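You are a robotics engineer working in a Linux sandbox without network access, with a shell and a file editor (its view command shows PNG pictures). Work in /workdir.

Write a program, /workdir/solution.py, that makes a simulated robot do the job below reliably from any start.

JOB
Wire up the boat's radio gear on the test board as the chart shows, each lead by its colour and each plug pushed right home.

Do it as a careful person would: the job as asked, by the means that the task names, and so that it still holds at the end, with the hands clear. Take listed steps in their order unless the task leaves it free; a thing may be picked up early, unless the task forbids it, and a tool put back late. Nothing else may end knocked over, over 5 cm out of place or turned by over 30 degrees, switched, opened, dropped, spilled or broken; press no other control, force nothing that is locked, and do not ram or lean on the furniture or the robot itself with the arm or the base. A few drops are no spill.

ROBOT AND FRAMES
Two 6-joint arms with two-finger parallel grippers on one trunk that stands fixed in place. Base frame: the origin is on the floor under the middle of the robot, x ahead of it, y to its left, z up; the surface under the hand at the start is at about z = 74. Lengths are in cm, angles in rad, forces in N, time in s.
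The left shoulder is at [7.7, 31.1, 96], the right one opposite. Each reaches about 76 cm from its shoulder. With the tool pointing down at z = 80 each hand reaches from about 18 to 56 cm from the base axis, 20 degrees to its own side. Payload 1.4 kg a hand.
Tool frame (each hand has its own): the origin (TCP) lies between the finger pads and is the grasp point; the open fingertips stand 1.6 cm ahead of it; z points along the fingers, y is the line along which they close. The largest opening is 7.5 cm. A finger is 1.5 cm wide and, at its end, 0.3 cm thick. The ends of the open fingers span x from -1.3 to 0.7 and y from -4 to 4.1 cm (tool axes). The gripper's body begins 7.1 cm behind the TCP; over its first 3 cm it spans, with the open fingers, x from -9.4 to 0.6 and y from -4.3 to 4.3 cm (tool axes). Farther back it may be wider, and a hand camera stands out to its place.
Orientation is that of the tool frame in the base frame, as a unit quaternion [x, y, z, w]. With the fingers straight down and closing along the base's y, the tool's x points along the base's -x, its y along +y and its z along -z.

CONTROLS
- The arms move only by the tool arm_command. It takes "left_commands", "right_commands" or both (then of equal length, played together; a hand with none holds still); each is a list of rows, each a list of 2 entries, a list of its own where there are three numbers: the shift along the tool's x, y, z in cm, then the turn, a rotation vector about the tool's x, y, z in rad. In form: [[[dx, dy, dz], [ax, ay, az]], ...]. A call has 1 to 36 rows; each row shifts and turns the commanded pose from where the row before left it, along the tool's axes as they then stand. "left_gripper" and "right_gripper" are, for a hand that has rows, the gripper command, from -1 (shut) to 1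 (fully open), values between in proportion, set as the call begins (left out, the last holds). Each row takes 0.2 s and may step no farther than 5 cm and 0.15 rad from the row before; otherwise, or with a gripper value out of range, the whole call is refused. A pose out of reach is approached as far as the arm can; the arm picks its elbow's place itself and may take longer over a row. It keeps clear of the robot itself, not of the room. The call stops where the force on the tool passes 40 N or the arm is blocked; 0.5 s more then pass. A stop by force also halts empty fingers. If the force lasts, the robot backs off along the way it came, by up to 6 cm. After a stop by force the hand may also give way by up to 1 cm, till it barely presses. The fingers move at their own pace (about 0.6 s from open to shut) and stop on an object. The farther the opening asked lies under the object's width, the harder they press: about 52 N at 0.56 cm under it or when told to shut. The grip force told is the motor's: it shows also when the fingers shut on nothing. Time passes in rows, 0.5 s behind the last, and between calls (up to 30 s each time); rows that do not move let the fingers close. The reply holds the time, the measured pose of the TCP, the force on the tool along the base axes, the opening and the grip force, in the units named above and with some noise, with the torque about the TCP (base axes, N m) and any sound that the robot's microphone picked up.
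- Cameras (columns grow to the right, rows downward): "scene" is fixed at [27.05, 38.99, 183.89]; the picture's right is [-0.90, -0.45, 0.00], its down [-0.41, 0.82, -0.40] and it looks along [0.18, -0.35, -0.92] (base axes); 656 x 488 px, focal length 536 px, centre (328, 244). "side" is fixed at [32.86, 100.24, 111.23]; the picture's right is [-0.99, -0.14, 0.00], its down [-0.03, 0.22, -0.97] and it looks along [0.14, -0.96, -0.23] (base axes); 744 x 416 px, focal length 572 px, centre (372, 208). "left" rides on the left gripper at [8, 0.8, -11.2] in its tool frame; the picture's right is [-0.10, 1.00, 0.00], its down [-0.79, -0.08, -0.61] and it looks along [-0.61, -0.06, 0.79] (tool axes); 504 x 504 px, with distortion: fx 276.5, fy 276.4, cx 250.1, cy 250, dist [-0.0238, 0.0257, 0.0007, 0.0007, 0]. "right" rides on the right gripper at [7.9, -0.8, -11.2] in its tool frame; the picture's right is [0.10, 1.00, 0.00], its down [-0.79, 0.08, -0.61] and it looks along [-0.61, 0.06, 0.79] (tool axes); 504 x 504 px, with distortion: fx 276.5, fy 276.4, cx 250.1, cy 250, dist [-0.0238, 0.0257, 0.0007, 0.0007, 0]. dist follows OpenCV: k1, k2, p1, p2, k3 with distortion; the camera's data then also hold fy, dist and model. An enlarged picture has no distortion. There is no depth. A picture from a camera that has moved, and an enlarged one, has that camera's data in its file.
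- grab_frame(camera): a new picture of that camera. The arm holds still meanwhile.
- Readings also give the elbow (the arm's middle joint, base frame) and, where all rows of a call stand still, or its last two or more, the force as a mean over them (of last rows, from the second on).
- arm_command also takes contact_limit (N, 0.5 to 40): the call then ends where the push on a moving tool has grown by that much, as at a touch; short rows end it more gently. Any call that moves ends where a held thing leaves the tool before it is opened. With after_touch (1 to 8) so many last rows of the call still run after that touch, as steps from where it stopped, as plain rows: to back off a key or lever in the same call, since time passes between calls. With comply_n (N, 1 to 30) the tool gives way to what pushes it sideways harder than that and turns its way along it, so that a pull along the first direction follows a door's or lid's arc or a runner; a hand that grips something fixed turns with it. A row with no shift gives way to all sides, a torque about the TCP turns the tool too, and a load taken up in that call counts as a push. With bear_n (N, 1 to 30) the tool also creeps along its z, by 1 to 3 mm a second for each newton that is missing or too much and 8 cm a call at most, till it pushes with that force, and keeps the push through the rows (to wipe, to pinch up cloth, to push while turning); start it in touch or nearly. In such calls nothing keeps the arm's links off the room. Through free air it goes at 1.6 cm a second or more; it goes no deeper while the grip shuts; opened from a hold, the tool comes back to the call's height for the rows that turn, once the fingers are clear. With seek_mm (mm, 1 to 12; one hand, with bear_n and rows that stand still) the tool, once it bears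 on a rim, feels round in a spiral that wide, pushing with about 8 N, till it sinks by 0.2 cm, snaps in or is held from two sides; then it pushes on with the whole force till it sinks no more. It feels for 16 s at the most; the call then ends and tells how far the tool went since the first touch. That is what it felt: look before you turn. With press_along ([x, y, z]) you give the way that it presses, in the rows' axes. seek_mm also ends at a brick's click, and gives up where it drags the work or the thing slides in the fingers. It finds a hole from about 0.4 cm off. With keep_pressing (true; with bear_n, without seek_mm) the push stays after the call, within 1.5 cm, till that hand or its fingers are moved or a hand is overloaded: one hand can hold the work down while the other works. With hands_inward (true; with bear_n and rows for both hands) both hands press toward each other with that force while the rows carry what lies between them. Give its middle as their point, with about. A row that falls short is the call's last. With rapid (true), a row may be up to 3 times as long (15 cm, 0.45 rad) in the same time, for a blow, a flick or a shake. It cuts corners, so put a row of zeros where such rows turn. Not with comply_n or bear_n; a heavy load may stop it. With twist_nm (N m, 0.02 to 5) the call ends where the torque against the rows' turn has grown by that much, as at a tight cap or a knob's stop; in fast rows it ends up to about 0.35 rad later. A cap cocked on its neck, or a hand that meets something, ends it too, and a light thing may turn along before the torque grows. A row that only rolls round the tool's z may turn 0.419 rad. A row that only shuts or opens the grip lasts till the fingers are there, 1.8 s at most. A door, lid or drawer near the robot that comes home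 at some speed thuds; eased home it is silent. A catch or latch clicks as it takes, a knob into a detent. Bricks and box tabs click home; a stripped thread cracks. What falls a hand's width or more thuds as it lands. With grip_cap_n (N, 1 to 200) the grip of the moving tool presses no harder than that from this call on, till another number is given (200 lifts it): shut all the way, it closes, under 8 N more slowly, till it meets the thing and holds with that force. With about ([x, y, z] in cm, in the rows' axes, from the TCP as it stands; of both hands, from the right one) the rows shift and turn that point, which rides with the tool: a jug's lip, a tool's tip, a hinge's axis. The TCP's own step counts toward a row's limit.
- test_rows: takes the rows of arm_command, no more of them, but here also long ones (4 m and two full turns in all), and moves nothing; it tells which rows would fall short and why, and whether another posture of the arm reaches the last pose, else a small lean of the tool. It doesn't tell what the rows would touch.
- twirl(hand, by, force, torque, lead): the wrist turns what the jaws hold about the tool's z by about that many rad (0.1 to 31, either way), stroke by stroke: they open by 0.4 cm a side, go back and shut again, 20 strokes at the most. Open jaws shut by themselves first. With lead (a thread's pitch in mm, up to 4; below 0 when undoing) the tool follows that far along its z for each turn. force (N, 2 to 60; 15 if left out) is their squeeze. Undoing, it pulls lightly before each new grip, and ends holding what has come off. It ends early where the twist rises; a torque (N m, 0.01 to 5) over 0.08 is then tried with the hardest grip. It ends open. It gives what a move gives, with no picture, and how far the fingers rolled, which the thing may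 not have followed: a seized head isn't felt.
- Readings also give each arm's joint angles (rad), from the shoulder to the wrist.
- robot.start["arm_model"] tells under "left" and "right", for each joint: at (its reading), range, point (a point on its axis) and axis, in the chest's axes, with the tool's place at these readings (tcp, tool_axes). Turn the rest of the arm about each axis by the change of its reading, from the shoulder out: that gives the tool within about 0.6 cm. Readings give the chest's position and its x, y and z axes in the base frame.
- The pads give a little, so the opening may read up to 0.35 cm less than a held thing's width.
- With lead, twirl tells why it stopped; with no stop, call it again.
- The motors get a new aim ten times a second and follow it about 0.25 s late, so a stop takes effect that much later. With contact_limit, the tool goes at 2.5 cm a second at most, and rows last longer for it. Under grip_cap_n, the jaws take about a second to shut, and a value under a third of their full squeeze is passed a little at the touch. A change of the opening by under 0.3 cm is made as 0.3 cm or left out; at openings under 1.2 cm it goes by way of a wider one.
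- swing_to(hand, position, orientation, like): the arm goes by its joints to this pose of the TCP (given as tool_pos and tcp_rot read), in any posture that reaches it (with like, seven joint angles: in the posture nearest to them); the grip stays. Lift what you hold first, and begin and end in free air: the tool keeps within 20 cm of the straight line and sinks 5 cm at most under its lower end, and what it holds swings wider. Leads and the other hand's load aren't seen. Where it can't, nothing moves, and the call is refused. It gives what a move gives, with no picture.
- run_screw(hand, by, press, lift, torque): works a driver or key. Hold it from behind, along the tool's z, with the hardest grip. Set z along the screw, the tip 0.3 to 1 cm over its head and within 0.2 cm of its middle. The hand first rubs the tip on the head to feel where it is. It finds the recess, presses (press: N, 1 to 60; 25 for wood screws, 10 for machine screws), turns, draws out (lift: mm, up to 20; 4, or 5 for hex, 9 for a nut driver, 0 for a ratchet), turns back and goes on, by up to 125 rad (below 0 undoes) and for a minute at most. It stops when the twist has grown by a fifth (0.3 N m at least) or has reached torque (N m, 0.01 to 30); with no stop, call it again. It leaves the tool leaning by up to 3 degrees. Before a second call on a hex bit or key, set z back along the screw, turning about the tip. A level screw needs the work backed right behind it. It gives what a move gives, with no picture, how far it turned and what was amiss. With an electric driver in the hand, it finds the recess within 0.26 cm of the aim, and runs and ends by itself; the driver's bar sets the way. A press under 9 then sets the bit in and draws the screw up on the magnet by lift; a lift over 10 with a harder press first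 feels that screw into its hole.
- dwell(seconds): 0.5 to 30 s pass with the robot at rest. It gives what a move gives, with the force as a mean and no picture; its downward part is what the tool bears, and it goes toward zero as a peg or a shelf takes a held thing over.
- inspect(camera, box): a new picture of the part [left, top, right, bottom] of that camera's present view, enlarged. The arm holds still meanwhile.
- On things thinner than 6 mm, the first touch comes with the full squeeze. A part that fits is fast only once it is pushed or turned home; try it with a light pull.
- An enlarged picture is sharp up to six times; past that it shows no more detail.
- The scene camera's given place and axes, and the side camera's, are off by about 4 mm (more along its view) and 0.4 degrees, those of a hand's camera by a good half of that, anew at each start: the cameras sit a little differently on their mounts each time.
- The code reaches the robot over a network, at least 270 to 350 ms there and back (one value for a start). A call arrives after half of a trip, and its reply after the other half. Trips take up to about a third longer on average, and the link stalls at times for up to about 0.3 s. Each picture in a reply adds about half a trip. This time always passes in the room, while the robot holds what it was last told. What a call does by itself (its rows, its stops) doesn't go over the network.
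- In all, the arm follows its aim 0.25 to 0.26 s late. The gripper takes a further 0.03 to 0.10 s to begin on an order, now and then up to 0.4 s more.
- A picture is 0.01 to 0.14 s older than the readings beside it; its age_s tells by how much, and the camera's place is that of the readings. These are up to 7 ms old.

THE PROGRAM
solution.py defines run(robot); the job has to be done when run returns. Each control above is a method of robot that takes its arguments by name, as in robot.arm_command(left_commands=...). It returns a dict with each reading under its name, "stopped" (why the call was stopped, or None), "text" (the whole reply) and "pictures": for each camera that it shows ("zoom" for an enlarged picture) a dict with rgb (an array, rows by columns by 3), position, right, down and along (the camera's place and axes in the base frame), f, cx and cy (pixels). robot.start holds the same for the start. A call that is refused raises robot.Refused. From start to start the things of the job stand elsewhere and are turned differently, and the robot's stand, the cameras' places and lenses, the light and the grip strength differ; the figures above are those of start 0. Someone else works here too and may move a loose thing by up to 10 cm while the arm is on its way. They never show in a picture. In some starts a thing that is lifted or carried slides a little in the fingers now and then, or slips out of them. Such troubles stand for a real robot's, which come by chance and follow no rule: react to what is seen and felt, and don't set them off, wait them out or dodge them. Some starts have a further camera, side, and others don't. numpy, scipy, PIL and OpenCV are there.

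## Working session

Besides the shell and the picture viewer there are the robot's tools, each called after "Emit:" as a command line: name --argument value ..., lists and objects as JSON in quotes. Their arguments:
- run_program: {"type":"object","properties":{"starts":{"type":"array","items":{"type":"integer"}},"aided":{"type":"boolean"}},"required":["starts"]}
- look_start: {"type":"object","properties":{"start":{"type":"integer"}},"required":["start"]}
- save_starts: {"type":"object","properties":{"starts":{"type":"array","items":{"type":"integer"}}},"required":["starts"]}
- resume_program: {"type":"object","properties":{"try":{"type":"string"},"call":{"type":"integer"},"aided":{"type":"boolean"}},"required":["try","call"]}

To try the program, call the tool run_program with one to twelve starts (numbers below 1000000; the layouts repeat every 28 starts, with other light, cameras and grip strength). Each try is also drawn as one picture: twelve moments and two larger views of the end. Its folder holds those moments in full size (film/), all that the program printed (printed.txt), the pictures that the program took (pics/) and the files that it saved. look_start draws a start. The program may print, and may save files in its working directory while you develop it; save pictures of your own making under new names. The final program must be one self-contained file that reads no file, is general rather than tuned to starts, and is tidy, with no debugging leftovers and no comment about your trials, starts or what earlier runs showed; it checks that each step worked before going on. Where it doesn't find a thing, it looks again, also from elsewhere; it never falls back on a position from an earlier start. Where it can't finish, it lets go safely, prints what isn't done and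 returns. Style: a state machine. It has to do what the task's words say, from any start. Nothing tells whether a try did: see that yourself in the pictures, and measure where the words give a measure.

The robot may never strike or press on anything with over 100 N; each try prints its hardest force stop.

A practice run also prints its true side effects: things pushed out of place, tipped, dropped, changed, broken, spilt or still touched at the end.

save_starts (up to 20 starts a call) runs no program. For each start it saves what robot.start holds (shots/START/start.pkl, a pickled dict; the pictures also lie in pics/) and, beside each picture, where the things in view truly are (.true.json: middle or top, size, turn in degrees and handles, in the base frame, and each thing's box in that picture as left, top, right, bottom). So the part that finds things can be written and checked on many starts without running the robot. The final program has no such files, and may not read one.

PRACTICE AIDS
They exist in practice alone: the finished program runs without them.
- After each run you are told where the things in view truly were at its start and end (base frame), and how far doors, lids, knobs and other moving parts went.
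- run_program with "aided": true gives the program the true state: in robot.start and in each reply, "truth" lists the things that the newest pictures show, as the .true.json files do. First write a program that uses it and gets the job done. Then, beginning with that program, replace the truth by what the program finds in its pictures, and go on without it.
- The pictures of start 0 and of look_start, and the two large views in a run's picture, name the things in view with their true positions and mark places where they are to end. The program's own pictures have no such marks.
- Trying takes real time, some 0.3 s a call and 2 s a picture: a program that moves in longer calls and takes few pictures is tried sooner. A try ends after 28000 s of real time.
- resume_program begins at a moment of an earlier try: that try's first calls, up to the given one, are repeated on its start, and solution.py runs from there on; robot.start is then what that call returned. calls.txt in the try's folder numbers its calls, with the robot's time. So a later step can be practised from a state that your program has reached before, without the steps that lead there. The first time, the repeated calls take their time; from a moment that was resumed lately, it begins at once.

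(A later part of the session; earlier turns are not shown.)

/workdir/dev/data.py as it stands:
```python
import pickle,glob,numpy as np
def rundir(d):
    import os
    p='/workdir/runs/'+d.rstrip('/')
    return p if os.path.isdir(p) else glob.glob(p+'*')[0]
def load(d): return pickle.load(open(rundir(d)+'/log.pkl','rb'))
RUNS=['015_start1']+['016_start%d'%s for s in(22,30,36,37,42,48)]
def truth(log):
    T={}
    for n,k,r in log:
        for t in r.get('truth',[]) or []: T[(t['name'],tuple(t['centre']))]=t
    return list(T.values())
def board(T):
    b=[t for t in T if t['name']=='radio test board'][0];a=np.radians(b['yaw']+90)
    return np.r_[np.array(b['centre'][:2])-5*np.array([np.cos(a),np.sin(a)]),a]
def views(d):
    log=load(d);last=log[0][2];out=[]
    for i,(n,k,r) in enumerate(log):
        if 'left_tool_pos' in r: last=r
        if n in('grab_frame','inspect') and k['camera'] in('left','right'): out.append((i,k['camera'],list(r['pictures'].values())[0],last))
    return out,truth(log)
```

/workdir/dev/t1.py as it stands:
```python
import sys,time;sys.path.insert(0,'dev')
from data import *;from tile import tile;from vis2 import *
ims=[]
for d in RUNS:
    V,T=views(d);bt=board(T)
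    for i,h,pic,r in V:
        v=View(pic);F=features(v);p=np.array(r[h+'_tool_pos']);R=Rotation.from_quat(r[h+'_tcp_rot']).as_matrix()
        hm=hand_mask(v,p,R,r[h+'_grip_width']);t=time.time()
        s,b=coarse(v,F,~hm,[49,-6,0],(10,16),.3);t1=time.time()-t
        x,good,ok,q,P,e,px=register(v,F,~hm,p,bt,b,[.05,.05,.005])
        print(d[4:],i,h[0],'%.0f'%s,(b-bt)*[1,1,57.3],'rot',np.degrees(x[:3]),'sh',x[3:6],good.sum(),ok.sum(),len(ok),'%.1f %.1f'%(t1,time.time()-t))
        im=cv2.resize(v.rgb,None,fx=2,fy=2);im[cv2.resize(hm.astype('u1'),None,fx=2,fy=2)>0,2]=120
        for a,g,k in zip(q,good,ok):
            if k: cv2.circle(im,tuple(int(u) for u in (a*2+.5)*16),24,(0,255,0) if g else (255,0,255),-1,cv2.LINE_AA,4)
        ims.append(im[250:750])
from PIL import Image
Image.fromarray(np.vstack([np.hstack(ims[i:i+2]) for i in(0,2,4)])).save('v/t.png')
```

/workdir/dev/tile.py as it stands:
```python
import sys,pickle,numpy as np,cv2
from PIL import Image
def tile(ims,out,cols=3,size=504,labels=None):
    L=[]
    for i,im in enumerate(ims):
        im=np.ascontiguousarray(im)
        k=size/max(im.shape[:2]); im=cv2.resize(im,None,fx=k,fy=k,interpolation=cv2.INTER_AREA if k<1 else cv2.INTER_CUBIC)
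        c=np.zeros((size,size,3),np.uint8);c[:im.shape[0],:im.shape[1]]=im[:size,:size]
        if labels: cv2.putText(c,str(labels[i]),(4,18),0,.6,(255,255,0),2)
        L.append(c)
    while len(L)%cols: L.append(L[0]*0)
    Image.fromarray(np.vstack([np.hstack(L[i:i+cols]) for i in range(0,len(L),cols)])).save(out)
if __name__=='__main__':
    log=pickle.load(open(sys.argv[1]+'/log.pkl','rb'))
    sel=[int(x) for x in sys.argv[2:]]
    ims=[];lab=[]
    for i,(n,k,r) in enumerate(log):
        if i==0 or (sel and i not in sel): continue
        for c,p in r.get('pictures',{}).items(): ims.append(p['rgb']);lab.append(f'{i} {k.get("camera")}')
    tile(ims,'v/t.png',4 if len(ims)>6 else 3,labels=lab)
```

```bash
cd /workdir && sed -n 1,330p src/b_vision.py
```

```text
# ---------------------------------------------------------------------------- pictures
def sample(image, pixels, border=cv2.BORDER_REPLICATE):
    """The image at rows of (column, row) positions."""
    pixels = pixels.astype(np.float32)
    return cv2.remap(image, pixels[..., 0], pixels[..., 1], cv2.INTER_LINEAR, borderMode=border)


def raw_shades(rgb):
    levels = np.log(cv2.GaussianBlur(rgb.astype(np.float32), (0, 0), 0.6) + 6)
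    red, green, blue = np.moveaxis(levels, -1, 0)
    return np.stack([levels.mean(-1), red - green, blue - green], -1)


def table_shade(rgb):
    """The commonest bright colour in the part of the picture that the hand leaves free."""
    shades = raw_shades(rgb)[:len(rgb) * 2 // 5:2, ::2].reshape(-1, 3)
    shades = shades[shades[:, 0] > np.percentile(shades[:, 0], 85) - 0.5]
    shade = np.median(shades, 0)
    for spread in (0.15, 0.08, 0.05):
        shade = np.median(shades[np.linalg.norm((shades - shade)[:, 1:], axis=1) < spread], 0)
    return shade


class View:
    """A hand camera's picture, without distortion and colour cast. `tool` places the hand,
    and so the camera, in the frame that the view is asked about."""

    def __init__(self, picture, mount, tool, opening, white):
        rgb, self.focal = picture['rgb'], picture['f']
        self.centre = np.array([picture['cx'], picture['cy']]) - 0.5
        if np.any(picture.get('dist')):
            lens = np.array([[self.focal, 0, self.centre[0]],
                             [0, picture.get('fy', self.focal), self.centre[1]], [0, 0, 1]])
            plain = lens.copy()
            plain[1, 1] = self.focal
            maps = cv2.initUndistortRectifyMap(lens, np.array(picture['dist']), None, plain,
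                                               rgb.shape[1::-1], cv2.CV_32FC1)
            rgb = cv2.remap(rgb, *maps, cv2.INTER_LINEAR, borderMode=cv2.BORDER_REPLICATE)
        self.rgb = cv2.GaussianBlur(rgb.astype(np.float32), (0, 0), 0.7)
        self.shades = raw_shades(rgb) - white.astype(np.float32)
        upper = self.shades[:len(rgb) * 2 // 5]
        plain = upper[np.linalg.norm(upper[..., 1:], axis=-1) < 0.1, 0]
        self.shades[..., 0] -= (np.percentile(plain, 65) if len(plain) > upper[..., 0].size / 5
                                else np.percentile(self.shades[..., 0], 90))
        self.mount, self.tool, self.opening = mount, tool, opening

    @property
    def eye(self):
        return apply(self.tool, self.mount[:3, 3])

    def project(self, points):
        camera = self.tool @ self.mount
        local = (points - camera[:3, 3]) @ camera[:3, :3]
        return self.centre + self.focal * local[..., :2] / np.maximum(local[..., 2:], 0.1)

    def rays(self, pixels):
        flat = (pixels - self.centre) / self.focal
        ahead = np.ones(flat.shape[:-1] + (1,))
        return np.concatenate([flat, ahead], -1) @ (self.tool @ self.mount)[:3, :3].T

    def scale_at(self, points):
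        """Pixels per cm."""
        return self.focal / np.linalg.norm(points - self.eye, axis=-1)

    def unhidden(self):
        """1 where the hand does not hide the room."""
        mask = np.ones(self.shades.shape[:2], np.float32)
        parts = [[[x, y, z] for x in (-9.4, 0.8) for y in (-6.5, 6.5) for z in (-6.8, -16)]]
        for sign, pair in product((1, -1), zip(FINGER_SECTIONS, FINGER_SECTIONS[1:])):
            parts.append([[x, sign * (self.opening / 2 + y), z + 0.35] for z, front, thick in pair
                          for x in (front, 0.8) for y in (-0.25, thick + 0.25)])
        for corners in parts:
            outline = np.clip(self.project(apply(self.tool, corners)), -4000, 4000)
            cv2.fillConvexPoly(mask, cv2.convexHull(outline.astype(np.int32)), 0)
        return mask

    def lead_mask(self, colour):
        """From 0 to 1, how much each pixel has a lead's colour."""
        own = np.array(LEAD_SHADES[colour], np.float32)
        along = self.shades[..., 1:] @ own / (own @ own)
        aside = abs(self.shades[..., 1:] @ np.array([-own[1], own[0]])) / (own @ own)
        return np.clip(2.2 * (along - aside) - 0.35, 0, 1)


# ---------------------------------------------------------------------------- the board
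def cast(origin, rays):
    """For each ray: the row of BOARD_SHADES that it meets, and after how many ray lengths."""
    slope = 1 / np.where(abs(rays) < 1e-9, 1e-9, rays)[..., None, :]
    low, high = (BOARD_BOXES[:, :3] - origin) * slope, (BOARD_BOXES[:, 3:] - origin) * slope
    entries = np.minimum(low, high)
    near, far = entries.max(-1), np.maximum(low, high).min(-1)
    lengths = np.where((near < far) & (near > 0), near, np.inf)
    box, length = lengths.argmin(-1), lengths.min(-1)
    top = np.take_along_axis(entries.argmax(-1), box[..., None], -1)[..., 0] == 2
    return np.where(np.isfinite(length), box + len(BOARD_BOXES) * top, -1), length


def board_edges():
    """Points along the edges of the board's boxes, and the edges' directions."""
    points, tangents = [], []
    for box, axis in product(BOARD_BOXES, range(3)):
        first, second = [other for other in range(3) if other != axis]
        run = np.arange(box[axis] + 0.4, box[axis + 3] - 0.3, 0.8 if axis == 1 else 0.45)
        for a, b in product(box[first::3], box[second::3]):
            edge = np.empty((len(run), 3))
            edge[:, axis], edge[:, first], edge[:, second] = run, a, b
            points.append(edge)
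            tangents.append(np.tile(np.eye(3)[axis], (len(run), 1)))
    return np.vstack(points), np.vstack(tangents)


EDGE_POINTS, EDGE_TANGENTS = board_edges()


def search_board(view, span, swing):
    """Shifts and turns the view over the table to where the modules' colours fit best."""
    patches = {-1: [[-2.5, y, 0] for y in range(-26, 27, 2)],
               0: [[0, y, 1.2] for y in range(-26, 27)]}
    for index, box in enumerate(BOARD_BOXES[1:], 1):
        across = np.arange(box[1] + 0.5, box[4])
        patches[index] = [[0, y, z] for y in across for z in (2.7, box[5] - 0.5)]
        patches[index + len(BOARD_BOXES)] = [[x, y, box[5]] for y in across for x in (0.5, 3.8, 6)]
    small, free = view.shades[::2, ::2], view.unhidden()[::2, ::2]
    likeness = {row: free * (np.exp(-(((small - BOARD_SHADES[row]) * SHADE_WEIGHTS) ** 2).sum(-1)
                                    / 0.06) - 0.25) for row in patches}
    shifts = np.array([[x, y, 0] for x in np.arange(-span, span + 0.1, 0.6)
                       for y in np.arange(-span, span + 0.1, 0.6)])
    best, board = -np.inf, np.eye(4)
    for yaw in np.arange(-swing, swing + 0.01, 0.035):
        scores = sum(sample(cv2.GaussianBlur(likeness[row].astype(np.float32), (0, 0), 1),
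                            view.project(shifts[:, None] + apply(turned(UP * yaw), points)) / 2,
                            cv2.BORDER_CONSTANT).sum(1) for row, points in patches.items())
        if scores.max() > best:
            best, board = scores.max(), frame(shifts[scores.argmax()]) @ turned(UP * yaw)
    view.tool = inverse(board) @ view.tool


def locate_steps(profiles, half):
    """In each row of values: where they fall most between neighbouring windows, counted
    from the row's middle, and by how much."""
    sums = np.cumsum(np.pad(profiles, ((0, 0), (1, 0))), 1)
    falls = (2 * sums[:, half:-half] - sums[:, :-2 * half] - sums[:, 2 * half:]) / half
    nearness = 1 - 0.25 * np.linspace(-1, 1, falls.shape[1]) ** 2
    at = (falls * nearness).argmax(1).clip(1, falls.shape[1] - 2)
    before, peak, after = (falls[np.arange(len(at)), at + step] for step in (-1, 0, 1))
    fraction = np.clip((before - after) / np.minimum(2 * (before - 2 * peak + after), -1e-6), -1, 1)
    return at + fraction - (falls.shape[1] - 1) / 2, peak


def match_board_edges(view, free, reach):
    """The board's visible edge points, where the picture has them, their normals there,
    and which of them were found."""
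    pixels = view.project(EDGE_POINTS)
    normals = unit(view.project(EDGE_POINTS + 0.05 * EDGE_TANGENTS) - pixels)[:, ::-1] * [1, -1]
    back, fore = (cast(view.eye, view.rays(pixels + step * normals))[0] for step in (-1.5, 1.5))
    shown = ((back != fore) & (cast(view.eye, EDGE_POINTS - view.eye)[1] > 0.99)
             & (sample(free, pixels[None], cv2.BORDER_CONSTANT)[0] > 0.99))
    points, pixels, normals = EDGE_POINTS[shown], pixels[shown], normals[shown]
    if len(points) == 0:
        return points, pixels, normals, np.zeros(0, bool)
    base = BOARD_SHADES[fore[shown]] * SHADE_WEIGHTS
    contrast = BOARD_SHADES[back[shown]] * SHADE_WEIGHTS - base
    scale = view.scale_at(points)
    window = max(0.25, 3.2 / np.median(scale))
    spacing = (reach + window) * scale / 30
    lines = pixels[:, None] + np.outer(spacing, np.arange(-30, 31))[..., None] * normals[:, None]
    shades = sample(view.shades, lines) * SHADE_WEIGHTS - base[:, None]
    profiles = (shades * contrast[:, None]).sum(-1) / (contrast ** 2).sum(-1)[:, None]
    offsets, falls = locate_steps(profiles.clip(-0.5, 1.5), round(30 * window / (reach + window)))
    return points, pixels + (offsets * spacing)[:, None] * normals, normals, falls > 0.3


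def fit_board(view, expected, slack):
    """Moves the view until the board's edges fit; returns the share that do. The hand is
    thought to be near `expected`, give or take `slack` for the board's place on the table."""
    spread = np.array([0.05 + slack / 50, 0.04, 0.04, 0.6 + slack, 0.6 + slack, 0.45])
    pivot, free = apply(expected, SKEW_PIVOT), view.unhidden()

    def place(state):
        view.tool = (frame(pivot + state[3:]) @ turned(UP * state[0]) @ turned([*state[1:3], 0])
                     @ frame(-pivot) @ expected)

    def errors():
        return ((view.project(points) - pixels) * normals).sum(1)

    def residuals(state):
        place(state)
        return np.r_[0.6 * robust(errors() / tolerance)[found], state / spread]

    turn = rotation_of(view.tool @ inverse(expected))
    state = np.r_[turn[2], turn[:2], apply(view.tool, SKEW_PIVOT) - pivot]
    for reach in (1.3, 0.9, 0.6, 0.4, 0.25):
        points, pixels, normals, found = match_board_edges(view, free, reach)
        if found.sum() < 30:
            return 0.0
        tolerance = np.maximum(0.8, reach * view.scale_at(points) / 4)
        state = best_fit(residuals, state, spread.clip(0, 1))
        place(state)
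    return (found & (abs(errors()) < np.maximum(1.2, 0.1 * view.scale_at(points)))).mean()


def refit_board(view, slack):
    """The best of fit_board from several starts round where the hand is thought to be."""
    expected, fits = view.tool, []
    changes = np.diag([1, 1.2, 0.06])
    for (x, y, yaw), z in product([np.zeros(3), *changes, *-changes], (0, -1.2, 1.2)):
        view.tool = (frame(expected[:3, 3] + [x, y, z]) @ turned(UP * yaw)
                     @ frame(-expected[:3, 3]) @ expected)
        fits.append((fit_board(view, expected, slack), view.tool))
    dev('refit', np.array([share for share, _ in fits]))  # dev
    share, view.tool = max(fits, key=lambda fit: fit[0])
    return share


# ---------------------------------------------------------------------------- the table
CELL = 0.2
MAP_ORIGIN = np.array([-34.0, -54.0])
MAP_POINTS = np.moveaxis(np.mgrid[:280, :540], 0, -1) * CELL + MAP_ORIGIN


def cells_of(points):
    cells = np.round((np.asarray(points)[..., :2] - MAP_ORIGIN) / CELL).astype(int)
    return tuple(np.moveaxis(cells.clip(0, np.array(MAP_POINTS.shape[:2]) - 1), -1, 0))


def look_up(chart, points):
    """A map of the table at the points' x and y."""
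    return chart[cells_of(points)]


def map_points(height):
    return np.dstack([MAP_POINTS, np.full(MAP_POINTS.shape[:2], height)])


def distance_to(region):
    """Signed distance of each cell of the map from a region."""
    if not region.any():
        return np.full(region.shape, 99.0)
    outside, inside = (cv2.distanceTransform(part.astype(np.uint8), cv2.DIST_L2, 5)
                       for part in (~region, region))
    return (outside - inside) * CELL


def without_thin_parts(region, radius):
    return distance_to(distance_to(region) < -radius) < radius


@dataclass
class Plug:
    """A plug, or a piece of its cord that stands in for it."""
    colour: str
    centre: np.ndarray        # of its body
    yaw: float                # where its pin points
    score: float = 0.0
    remainder: float = 0.0    # of a piece of cord: how far ahead of it the plug is
    dip: float = 0.0          # of its pin, where the cord props up its tail

    @property
    def tail(self):
        """Where the cord comes out."""
        return self.centre - (BODY_LENGTH / 2 + RELIEF_LENGTH) * direction(self.yaw)


def seated_plug(colour, socket):
    return Plug(colour, np.array([-BODY_LENGTH / 2, socket, SOCKET_HEIGHT]), 0.0)


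def plug_template():
    """Points about a lying plug's centre with weights: for its body and cord, against
    anything of its colour beside and before them."""
    groups = [(1.0, product(np.linspace(-1.1, 1.1, 7), (-0.4, 0, 0.4))),
              (0.3, product((-1.9, -2.3, -2.7, -3.1), (0,))),
              (-0.6, product((-1, 0, 1), (-1.25, -1, 1, 1.25))),
              (-0.5, product((2.3, 2.7, 3.1), (-0.3, 0, 0.3))),
              (-0.3, product((-2.4, -2.9), (-0.8, 0.8)))]
    points, weights = [], []
    for weight, group in groups:
        group = [[x, y, 0] for x, y in group]
        points += group
        weights += [weight / len(group)] * len(group)
    return np.array(points), np.array(weights)


TEMPLATE_POINTS, TEMPLATE_WEIGHTS = plug_template()


def find_plugs(view, colour, places):
    """The plugs of a colour that lie at any of these places, the likeliest first. Other
    cords may run across them."""
    own = view.lead_mask(colour) * view.unhidden()
    others = np.max([view.lead_mask(other) for other in CHART if other != colour], 0)
    covered = np.clip(own + 0.75 * cv2.dilate(others, np.ones((3, 3))) * view.unhidden(), 0, 1)

    def at(mask, points):
        return sample(mask, view.project(points), cv2.BORDER_CONSTANT)

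    disc = np.array([0.4 * direction(yaw) for yaw in np.arange(6) * np.pi / 3] + [np.zeros(3)])
    places = places[np.concatenate([at(covered, part[None])[0] for part in
                                    np.array_split(places, len(places) // 30000 + 1)]) > 0.3]
    if len(places):
        places = places[:30000]
        around = places[:, None] + disc
        places = places[(at(covered, around).mean(1) > 0.6) & (at(own, around).mean(1) > 0.1)]
    if not len(places):
        return []
    yaws, wanted = rad(np.arange(-180, 180, 6)), TEMPLATE_WEIGHTS.clip(0)
    scores = np.zeros((len(yaws), len(places)))
    for row, yaw in zip(scores, yaws):
        points = places[:, None] + apply(turned(UP * yaw), TEMPLATE_POINTS)
        shown = at(own, points)
        row += at(covered, points) @ wanted + shown @ (TEMPLATE_WEIGHTS - wanted)
        row *= shown @ wanted > 0.6
    plugs = []
    while scores.max() > 0.95:
        turn, place = np.unravel_index(scores.argmax(), scores.shape)
        plugs.append(Plug(colour, places[place], yaws[turn], scores.max()))
        scores[:, np.linalg.norm(places - places[place], axis=1) < 2.8] = 0
    return plugs


def find_wall(view, board):
    """The y, in the base frame, at which the table ends on the right."""
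    ys = board[1, 3] - np.arange(36, 62, CELL)
    points = np.stack(np.broadcast_arrays(np.arange(32, 60.0)[:, None], ys, TABLE_HEIGHT), -1)
    pixels = view.project(apply(inverse(board), points))
    shown = sample(view.unhidden(), pixels, cv2.BORDER_CONSTANT) > 0.99
    shades = ndimage.uniform_filter1d(sample(view.shades, pixels) * [0.5, 1, 1], 3, axis=1)
    steps = np.ma.array(shades[:, 4:] - shades[:, :-4],
                        mask=np.dstack([~(shown[:, 4:] & shown[:, :-4])] * 3))
    sizes = np.linalg.norm(np.ma.median(steps, 0).filled(0), axis=1) * (steps.count(0)[:, 0] > 7)
```

```bash
cd /workdir && sed -n 330,640p src/b_vision.py
```

```text
    sizes = np.linalg.norm(np.ma.median(steps, 0).filled(0), axis=1) * (steps.count(0)[:, 0] > 7)
    dev('wall', ys[2 + sizes.argmax()], sizes.max(), np.sort(sizes[abs(np.arange(len(sizes)) - sizes.argmax()) > 6])[-1])  # dev
    return ys[2 + sizes.argmax()] if sizes.max() > 0.05 else ys[-1]


class Survey:
    """What lies on the table, in the board's frame, from views fitted to the board. Where they
    show nothing, the obstacles are those of the earlier survey. The cord of a seated plug is
    taken to hang in the air for `span` cm."""

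    def __init__(self, views, seated, board, wall, earlier, span):
        self.views = views
        self.from_wall = apply(board, map_points(0))[..., 1] - wall
        self.seated = {socket: colour for socket, colour in seated.items()
                       if self.shows_seated(colour, socket)}
        points = map_points(0.3)
        sharpness = np.zeros(points.shape[:2])
        self.shades = earlier.shades.copy() if earlier else np.zeros(points.shape, np.float32)
        self.cords = {colour: np.zeros(points.shape[:2], bool) for colour in CHART}
        for view in views:
            pixels = view.project(points)
            shown = sample(view.unhidden(), pixels, cv2.BORDER_CONSTANT) > 0.99
            shown &= cast(view.eye, points - view.eye)[1] > 1
            better = shown & (view.scale_at(points) > sharpness)
            sharpness[better] = view.scale_at(points)[better]
            self.shades[better] = sample(view.shades, pixels)[better]
            for colour, cord in self.cords.items():
                cord[better] = (sample(view.lead_mask(colour), pixels) > 0.3)[better]
        self.seen = self.shades.any(-1)
        self.chart_obstacles(cv2.GaussianBlur(self.shades, (0, 0), 1))
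        for cord in self.cords.values():
            cord &= self.room > 0
        self.clutter = {colour: distance_to(np.any([self.cords[other] for other in CHART
                                                    if other != colour], 0))
                        for colour in CHART}      # the distance from the other leads
        self.loops = {colour: distance_to(np.any([self.cords[other] & (other != colour)
                                                  for other in {colour, *self.seated.values()}], 0))
                      for colour in CHART}        # and from those of them that hang in sockets
        plugs = [plug for colour in CHART for plug in self.loose_plugs(colour)]
        self.plugs = [plug for plug in plugs if plug.score > 1.15 or not any(
            other.score > plug.score and np.linalg.norm(other.centre - plug.centre) < 1.5
            for other in plugs)]                  # a cord on another lead's plug looks like a plug
        self.overheads = {colour: distance_to(self.raised_parts(colour, span)) for colour in CHART}
        self.overhead = np.min(list(self.overheads.values()), 0)

    def shows_seated(self, colour, socket):
        """False if the views that have this socket in them show no plug in it."""
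        body = seated_plug(colour, socket).centre + np.outer(np.linspace(-1.3, 0.7, 9), EX)
        shown = []
        for view in self.views:
            pixels = view.project(body + np.outer([-0.4, 0, 0.4], EY)[:, None])
            if sample(view.unhidden(), pixels, cv2.BORDER_CONSTANT).min() > 0.99:
                shown.append(sample(view.lead_mask(colour), pixels).mean(1).max())
        dev('seated?', colour, socket, np.array(shown))  # dev
        return max(shown, default=1) > 0.3

    def chart_obstacles(self, shades):
        """Finds the free table, and the distance from low things, tall things and walls."""
        plain = ((np.linalg.norm(shades[..., 1:], axis=-1) < 0.14) & (shades[..., 0] > -0.7)
                 & (self.from_wall > 0))
        bulky = without_thin_parts(self.seen & ~plain, 1.5)
        parts, _ = ndimage.label(bulky)
        bulky &= (np.bincount(parts.ravel()) * CELL ** 2 > 25)[parts]
        parts, _ = ndimage.label(without_thin_parts(self.seen & ~bulky & (self.from_wall > 0), 1.2))
        table = parts == np.bincount(parts[parts > 0], minlength=2).argmax()
        self.room = -distance_to(table)
        columns = np.flatnonzero(table.any(0))
        x, y = MAP_POINTS[table.argmax(0)[columns], columns].T
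        self.edge = best_fit(lambda line: robust(np.polyval(line, y) - x), [0, np.median(x)])
        bulky &= (self.inland(MAP_POINTS) > 1) & (self.from_wall > 0)
        low = ndimage.binary_fill_holes(without_thin_parts(
            bulky & (shades[..., 1] > 0.3) & (shades[..., 2] > -0.3 * shades[..., 1]), 0.6))
        tall = without_thin_parts(bulky & (distance_to(low) > 1), 1)
        self.obstacles = [(3.0, distance_to(low) - 0.3), (10.5, distance_to(tall) - 2.0),
                          (50.0, self.from_wall)]

    def inland(self, points):
        """How far points lie from the table's front edge."""
        return points[..., 0] - np.polyval(self.edge, points[..., 1])

    def loose_plugs(self, colour):
        """The plugs of a lead that lie on the table, each from the view that shows it best."""
        places = map_points(BODY_RADIUS)[(self.room > -0.8) & (self.obstacles[0][1] > 0)
                                         & (MAP_POINTS[..., 0] < 10)]
        found = []
        for view in self.views:
            taken = [view.project(np.array([-2, y, SOCKET_HEIGHT])) for y in self.seated]
            for plug in find_plugs(view, colour, places):
                scale, pixel = view.scale_at(plug.centre), view.project(plug.centre)
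                if (cast(view.eye, plug.centre - view.eye)[1] > 1
                        and all(np.linalg.norm(pixel - other) > 1.8 * scale for other in taken)):
                    found.append((plug.score + 0.2 * np.log(scale), plug))
        plugs = []
        for _, plug in sorted(found, key=lambda entry: -entry[0]):
            if all(np.linalg.norm(plug.centre - other.centre) > 2.8 for other in plugs):
                plugs.append(plug)
        return plugs[:sum(y not in self.seated for y in CHART[colour])]

    def raised_parts(self, colour, span):
        """The cells under a lead's seated plugs, and under its cord till it reaches the table."""
        region = np.zeros(self.room.shape, bool)
        for socket in set(CHART[colour]) & set(self.seated):
            plug = seated_plug(colour, socket)
            points = np.vstack([plug.centre + np.outer(np.arange(-4, 2), EX),
                                self.trace_cord(plug, span)])
            region[cells_of(points)] = True
        return region

    def trace_cord(self, plug, length):
        """Points a cm apart along a plug's cord, as far as it can be followed."""
        masks = [cv2.dilate(view.lead_mask(plug.colour) * view.unhidden(), np.ones((3, 3)))
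                 for view in self.views]
        turns = np.linspace(-0.45, 0.45, 9)
        paths, yaws, gains = plug.tail[None, None], np.array([plug.yaw + np.pi]), np.zeros((1, 1))
        for step in range(1, int(length)):
            parents = np.repeat(np.arange(len(paths)), len(turns))
            bends = np.tile(turns, len(paths))
            yaws = yaws[parents] + bends
            points = paths[parents, -1] + np.stack([np.cos(yaws), np.sin(yaws), 0 * yaws], 1)
            points[:, 2] = np.interp(step, (2, 12), (plug.centre[2], CORD_RADIUS))
            shown = np.max([sample(mask, view.project(points[None]), cv2.BORDER_CONSTANT)[0]
                            for mask, view in zip(masks, self.views)], 0)
            shown *= (look_up(self.room, points) > -0.3) | (step < 6)
            retraced = (np.linalg.norm(paths[parents, :-3] - points[:, None], axis=2) < 0.8).any(1)
            totals = gains[parents, -1] + shown * ~retraced - 0.35 - 0.8 * bends ** 2
            order = np.argsort(-totals)
            cells = np.round(np.c_[points[order, :2] / 0.3, yaws[order] / 0.2])
            kept = order[np.sort(np.unique(cells, axis=0, return_index=True)[1])[:300]]
            paths = np.concatenate([paths[parents[kept]], points[kept, None]], 1)
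            gains, yaws = np.c_[gains[parents[kept]], totals[kept]], yaws[kept]
        best, end = np.unravel_index(gains.argmax(), gains.shape)
        return paths[best, :end + 1]

    def clearance(self, centres, radii):
        """The least room between these spheres and anything that stands on the table."""
        boxes = np.vstack([BOARD_BOXES, BOARD_FITTINGS]
                          + [[-4, y - 0.6, 0, 0, y + 0.6, 4.3] for y in self.seated])
        beyond = np.maximum(boxes[:, :3] - centres[:, None], centres[:, None] - boxes[:, 3:])
        room = (np.linalg.norm(beyond.clip(0), axis=-1) + beyond.max(-1).clip(None, 0)).min(1)
        for height, distance in self.obstacles:
            room = np.minimum(room, np.maximum(look_up(distance, centres), centres[:, 2] - height))
        return (room - radii).min()


# ---------------------------------------------------------------------------- close-ups
def find_edges(view, values, pixels, normals, reach):
    """Where `values` falls along the normals, within `reach` pixels, and whether it does."""
    steps = np.arange(-reach - 4, reach + 4.1, 0.5)
    lines = pixels[:, None] + steps[:, None] * normals[:, None]
    offsets, falls = locate_steps(sample(values, lines), 6)
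    near = np.round(offsets[:, None] + len(steps) // 2 + np.arange(-5, 6)).astype(int)
    slopes = np.linalg.norm(np.gradient(sample(view.rgb, lines), axis=1), axis=2)
    slopes = np.take_along_axis(slopes, near, 1)
    weights = np.clip(slopes - 0.5 * slopes.max(1, keepdims=True), 1e-9, None)
    edges = pixels + ((weights * steps[near]).sum(1) / weights.sum(1))[:, None] * normals
    inside = ((edges > 3) & (edges < np.array(values.shape[::-1]) - 4)).all(1)
    return edges, inside & (falls > 0.15)


def plug_frame(state):
    """From the body's centre, yaw and rise; x runs toward the pin."""
    return frame(state[:3]) @ turned(UP * state[3]) @ turned(-EY * state[4])


def plug_outline(view, state):
    """Points of a plug's outline as the view sees it, their pixels and outward normals."""
    pose = plug_frame(state)
    eye = apply(inverse(pose), view.eye)
    away, facing = np.hypot(*eye[1:]), np.arctan2(eye[2], eye[1])

    def around(x, radius, angle):
        x, radius, angle = np.broadcast_arrays(x, radius, facing + angle)
        return np.stack([x, radius * np.cos(angle), radius * np.sin(angle)], -1)

    curves, half = [], BODY_LENGTH / 2
    for x, radius in ((np.linspace(half - 0.1, 0.15 - half, 14), np.full(14, BODY_RADIUS)),
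                      (np.linspace(-half - 0.15, -half - 0.8, 4), np.linspace(0.397, 0.295, 4))):
        taper = (radius[-1] - radius[0]) / (x[-1] - x[0])
        limb = np.arccos(np.clip((radius[0] + taper * (eye[0] - x[0])) / away, -1, 1))
        curves += [(around(x, radius, angle), around(x, radius + 0.02, angle))
                   for angle in (limb, -limb)]
    limb = np.arccos(min(1, BODY_RADIUS / away))
    for x, radius in ((half, BODY_RADIUS), (0.05 - half, BODY_RADIUS - 0.015)):
        arc = (limb, 2 * np.pi - limb) if (eye[0] - x) * x > 0 else (-limb, limb)
        angles = np.linspace(*arc, 22)[1:-1]
        curves.append((around(x, radius, angles), around(x * 1.02, radius, angles)))
    outline = []
    for points, beyond in curves:
        pixels = view.project(apply(pose, points))
        normals = unit(np.gradient(pixels, axis=0))[:, ::-1] * [1, -1]
        outward = ((view.project(apply(pose, beyond)) - pixels) * normals).sum(1)
        outline.append((points, pixels, normals * np.sign(outward)[:, None]))
    return [np.vstack(part) for part in zip(*outline)]


def fit_plug(view, colour, guess, spread, start=None, held=False):
    """A plug's state (see plug_frame) from its outline, and the share of it that fits."""
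    own = np.array(LEAD_SHADES[colour], np.float32)
    values = (np.clip(view.shades[..., 1:] @ own / (own @ own), 0.05, 1.3)
              * np.clip(view.shades[..., 0] + 2.3, 0, 1))
    state = np.array(guess if start is None else start, float)
    scale = view.scale_at(state[:3])

    def errors(state):
        return ((view.project(apply(plug_frame(state), points)) - edges) * normals).sum(1)

    def residuals(state):
        return np.r_[robust(errors(state) / tolerance)[found] * tolerance / (0.04 * scale),
                     (state - guess) / spread]

    for reach in (0.3, 0.2, 0.12, 0.07, 0.04):
        points, pixels, normals = plug_outline(view, state)
        edges, found = find_edges(view, values, pixels, normals, max(3, round(reach * scale)))
        visible = (abs(points[:, 1]) < 0.45) | (points[:, 0] < -1.15) | (not held)
        found &= visible
        tolerance = max(1.2, reach * scale / 3)
        state = best_fit(residuals, state, spread)
    return state, (found & (abs(errors(state)) < max(1.2, 0.035 * scale))).sum() / visible.sum()


def displacement(views, plug):
    """How far a seated plug's nose is from its socket, in the view that faces it most squarely;
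    infinite if it does not show."""
    view = min(views, key=lambda view: abs(view.eye[1] - plug.centre[1]))
    state, share = fit_plug(view, plug.colour, np.r_[plug.centre, 0, 0],
                            np.array([1, 1, 1, 0.3, 0.3]))
    nose, socket = [apply(pose, EX * BODY_LENGTH / 2)
                    for pose in (plug_frame(state), frame(plug.centre))]
    shift = np.linalg.norm(view.project(nose) - view.project(socket)) / view.scale_at(socket)
    dev('seat', plug.centre[1], share, shift)  # dev
    return shift if share > 0.3 else np.inf


def find_cord(view, piece):
    """The stretch of cord nearest to where this one is expected; None if there is none."""
    mask = view.lead_mask(piece.colour) * view.unhidden()
    offsets, turns = np.arange(-2.5, 2.51, 0.05), np.arange(-0.5, 0.51, 0.05)
    centres = piece.centre + np.outer(offsets, direction(piece.yaw + np.pi / 2))
    scores = np.array([sample(mask, view.project(
        centres[:, None] - UP * (BODY_RADIUS - CORD_RADIUS)
        + np.outer(np.linspace(-1.5, 1.5, 15), direction(piece.yaw + turn))),
        cv2.BORDER_CONSTANT).mean(1) for turn in turns])
    scores = ndimage.gaussian_filter(scores, 1.5) - 0.04 * abs(offsets)
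    turn, offset = np.unravel_index(scores.argmax(), scores.shape)
    if scores.max() > 0.4:
        return replace(piece, centre=centres[offset], yaw=piece.yaw + turns[turn])


def shows_held_cord(view, colour):
    """Whether a cord of this colour comes out from between the shut fingers."""
    points = np.array([[[1.0, y, z] for y in np.arange(-0.5, 0.51, 0.1)]
                       for z in np.arange(-1.5, 2.1, 0.1)])
    return sample(view.lead_mask(colour), view.project(apply(view.tool, points))).max() > 0.5


def search_ring(view, guess, span):
    """Where, within `span` of the guess, the board's face looks most like a socket's ring."""
    offsets = np.arange(-span - 0.85, span + 0.86, 0.05)
    grid = np.stack(np.broadcast_arrays(0, offsets, offsets[:, None]), -1)
    face = sample(np.log(view.rgb.min(-1) + 8), view.project(guess + grid))
    radii = np.hypot(*np.mgrid[-17:18, -17:18]) * 0.05
    scores = cv2.matchTemplate(face, ((radii > 0.3) & (radii < RING_RADIUS)).astype(np.float32),
                               cv2.TM_CCOEFF_NORMED)
    row, column = np.unravel_index(scores.argmax(), scores.shape)
    return guess + grid[row + 17, column + 17]


def fit_ring(view, guess):
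    """The centre of the pale ring round a socket, and the share of its rim that fits."""
    angles = np.linspace(0, 2 * np.pi, 72, endpoint=False)
    rim = RING_RADIUS * np.stack([0 * angles, np.cos(angles), np.sin(angles)], 1)
    values, scale = np.log(view.rgb.min(-1) + 8), view.scale_at(guess)
    centre = np.array(guess, float)

    def errors(centre):
        return ((view.project(centre + rim) - edges) * normals).sum(1)

    def residuals(centre):
        return np.r_[robust(errors(centre) / tolerance)[found] * tolerance / (0.03 * scale),
                     (centre - guess) / [0.12, 0.4, 0.4]]

    for reach in (0.25, 0.15, 0.1, 0.06, 0.04):
        pixels = view.project(centre + rim)
        normals = unit(pixels - view.project(centre))
        edges, found = find_edges(view, values, pixels, normals, max(3, round(reach * scale)))
        tolerance = max(0.7, reach * scale / 4)
        centre = best_fit(residuals, centre, 0.3)
    return centre, (found & (abs(errors(centre)) < max(1, 0.02 * scale))).mean()


def camera_shift(view):
    """How far the camera sits from its given place on the hand, told by where the open
    fingers' ends show against the table; None if they do not show clearly."""
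    offsets = np.arange(-0.9, 0.9, 0.02)
    grid = np.stack(np.broadcast_arrays(0, offsets, offsets[:, None]), -1)
    heels = FINGER_HEEL + np.outer([1, -1], EY) * (view.opening / 2 + 0.15)
    shown = []
    for heel in heels:
        level = sample(view.shades[..., 0], view.project(apply(view.tool, heel + grid)))
        dark, light = np.percentile(level, [4, 75])
        parts, _ = ndimage.label(level < (dark + light) / 2)
        finger = parts == np.bincount(parts[0][parts[0] > 0], minlength=2).argmax()
        end = np.count_nonzero(finger.sum(1) > 4)
        if light - dark < 0.8 or not 12 < end < len(offsets) - 5 or finger[end - 8].sum() > 30:
            return None
        shown.append(heel + [0, offsets[finger[end - 8]].mean(), offsets[end]])
    pixels = view.project(apply(view.tool, shown))
    return best_fit(lambda shift: np.r_[
        (view.project(apply(view.tool, heels - shift)) - pixels).ravel(), shift / 0.3], np.zeros(3))
```

```bash
cd /workdir && ls runs/055_start389/pics | grep png | tr '\n' ' ' | cut -c1-2500; echo; sed -n '150,160p;280,288p;412,419p' runs/055_start389/calls.txt | cut -c1-150; cat /tmp/t1.py
```

```text
000_left.png 000_right.png 000_scene.png 000_side.png 004_left.png 006_right.png 013_zoom.png 038_left.png 039_right.png 046_zoom.png 087_left.png 088_right.png 094_zoom.png 100_zoom.png 103_left.png 104_zoom.png 110_zoom.png 112_zoom.png 126_left.png 127_right.png 133_zoom.png 140_zoom.png 143_left.png 144_zoom.png 150_zoom.png 153_zoom.png 159_zoom.png 164_zoom.png 177_left.png 178_right.png 184_zoom.png 191_zoom.png 193_right.png 194_zoom.png 200_zoom.png 202_zoom.png 205_zoom.png 220_left.png 221_right.png 226_zoom.png 237_zoom.png 254_left.png 255_right.png 260_zoom.png 268_zoom.png 270_left.png 271_zoom.png 276_zoom.png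 280_zoom.png 290_left.png 291_right.png 297_zoom.png 317_left.png 318_right.png 323_zoom.png 331_zoom.png 344_left.png 345_right.png 350_zoom.png 357_zoom.png 370_left.png 371_right.png 376_zoom.png 384_zoom.png 396_left.png 397_right.png 403_zoom.png 432_left.png 433_right.png 438_zoom.png 456_left.png 457_right.png 462_zoom.png 470_zoom.png 482_left.png 483_right.png 488_zoom.png 495_zoom.png 507_left.png 508_right.png 513_zoom.png 522_zoom.png 534_left.png 535_right.png 540_zoom.png 547_zoom.png 559_left.png 560_right.png 565_zoom.png 571_zoom.png 584_left.png 585_right.png 590_zoom.png 596_zoom.png 609_left.png 610_right.png 615_zoom.png 622_zoom.png 634_left.png 635_right.png 641_zoom.png 648_zoom.png 660_left.png 661_right.png 666_zoom.png 677_zoom.png 689_left.png 690_right.png 695_zoom.png 701_zoom.png 714_left.png 715_right.png 720_zoom.png 727_zoom.png 729_right.png 730_zoom.png 735_zoom.png 737_zoom.png 751_left.png 752_right.png 757_zoom.png 762_zoom.png 764_left.png 765_zoom.png 770_zoom.png 772_zoom.png 776_zoom.png 786_left.png 787_right.png 792_zoom.png 800_zoom.png 813_left.png 814_right.png 

150 284.1 s inspect
151 286.6 s arm_command
152 289.4 s arm_command
153 291.6 s arm_command
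154 293.6 s arm_command
155 295.6 s arm_command
156 295.9 s inspect
157 302.0 s arm_command
158 302.3 s grab_frame
159 304.9 s inspect
160 306.9 s swing_to
280 540.2 s arm_command
281 543.0 s arm_command
282 545.2 s arm_command
283 547.0 s arm_command
284 549.1 s arm_command
285 549.4 s inspect
286 551.8 s arm_command
287 553.7 s arm_command
288 555.1 s arm_command
412 771.7 s arm_command
413 774.4 s arm_command
414 776.6 s arm_command
415 778.4 s arm_command
416 780.4 s arm_command
417 780.7 s inspect
418 783.0 s arm_command
419 785.0 s arm_command
import sys,pickle;sys.path.insert(0,'/workdir/dev')
from tile import tile
ims=[];lab=[]
for a in sys.argv[1:]:
    run,cs=a.split(':');log=pickle.load(open('/workdir/runs/%s/log.pkl'%run,'rb'))
    for c in cs.split(','):
        for k,p in log[int(c)][2]['pictures'].items(): ims.append(p['rgb']);lab.append(run[-3:]+' '+c)
    del log
tile(ims,'/workdir/v/t.png',3 if len(ims)<=6 else 4,size=420,labels=lab)
```

```bash
cd /workdir && python - <<'E'
import sys;sys.path.insert(0,'dev')
from tile import tile
from PIL import Image
import numpy as np
n=['100','191','331','357','384','470','495','522','547','727','762','800']
ims=[np.array(Image.open('runs/055_start389/pics/%s_zoom.png'%k).convert('RGB')) for k in n]
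tile(ims,'v/t.png',4,size=380,labels=n)
E
```

```text
(no output)
```

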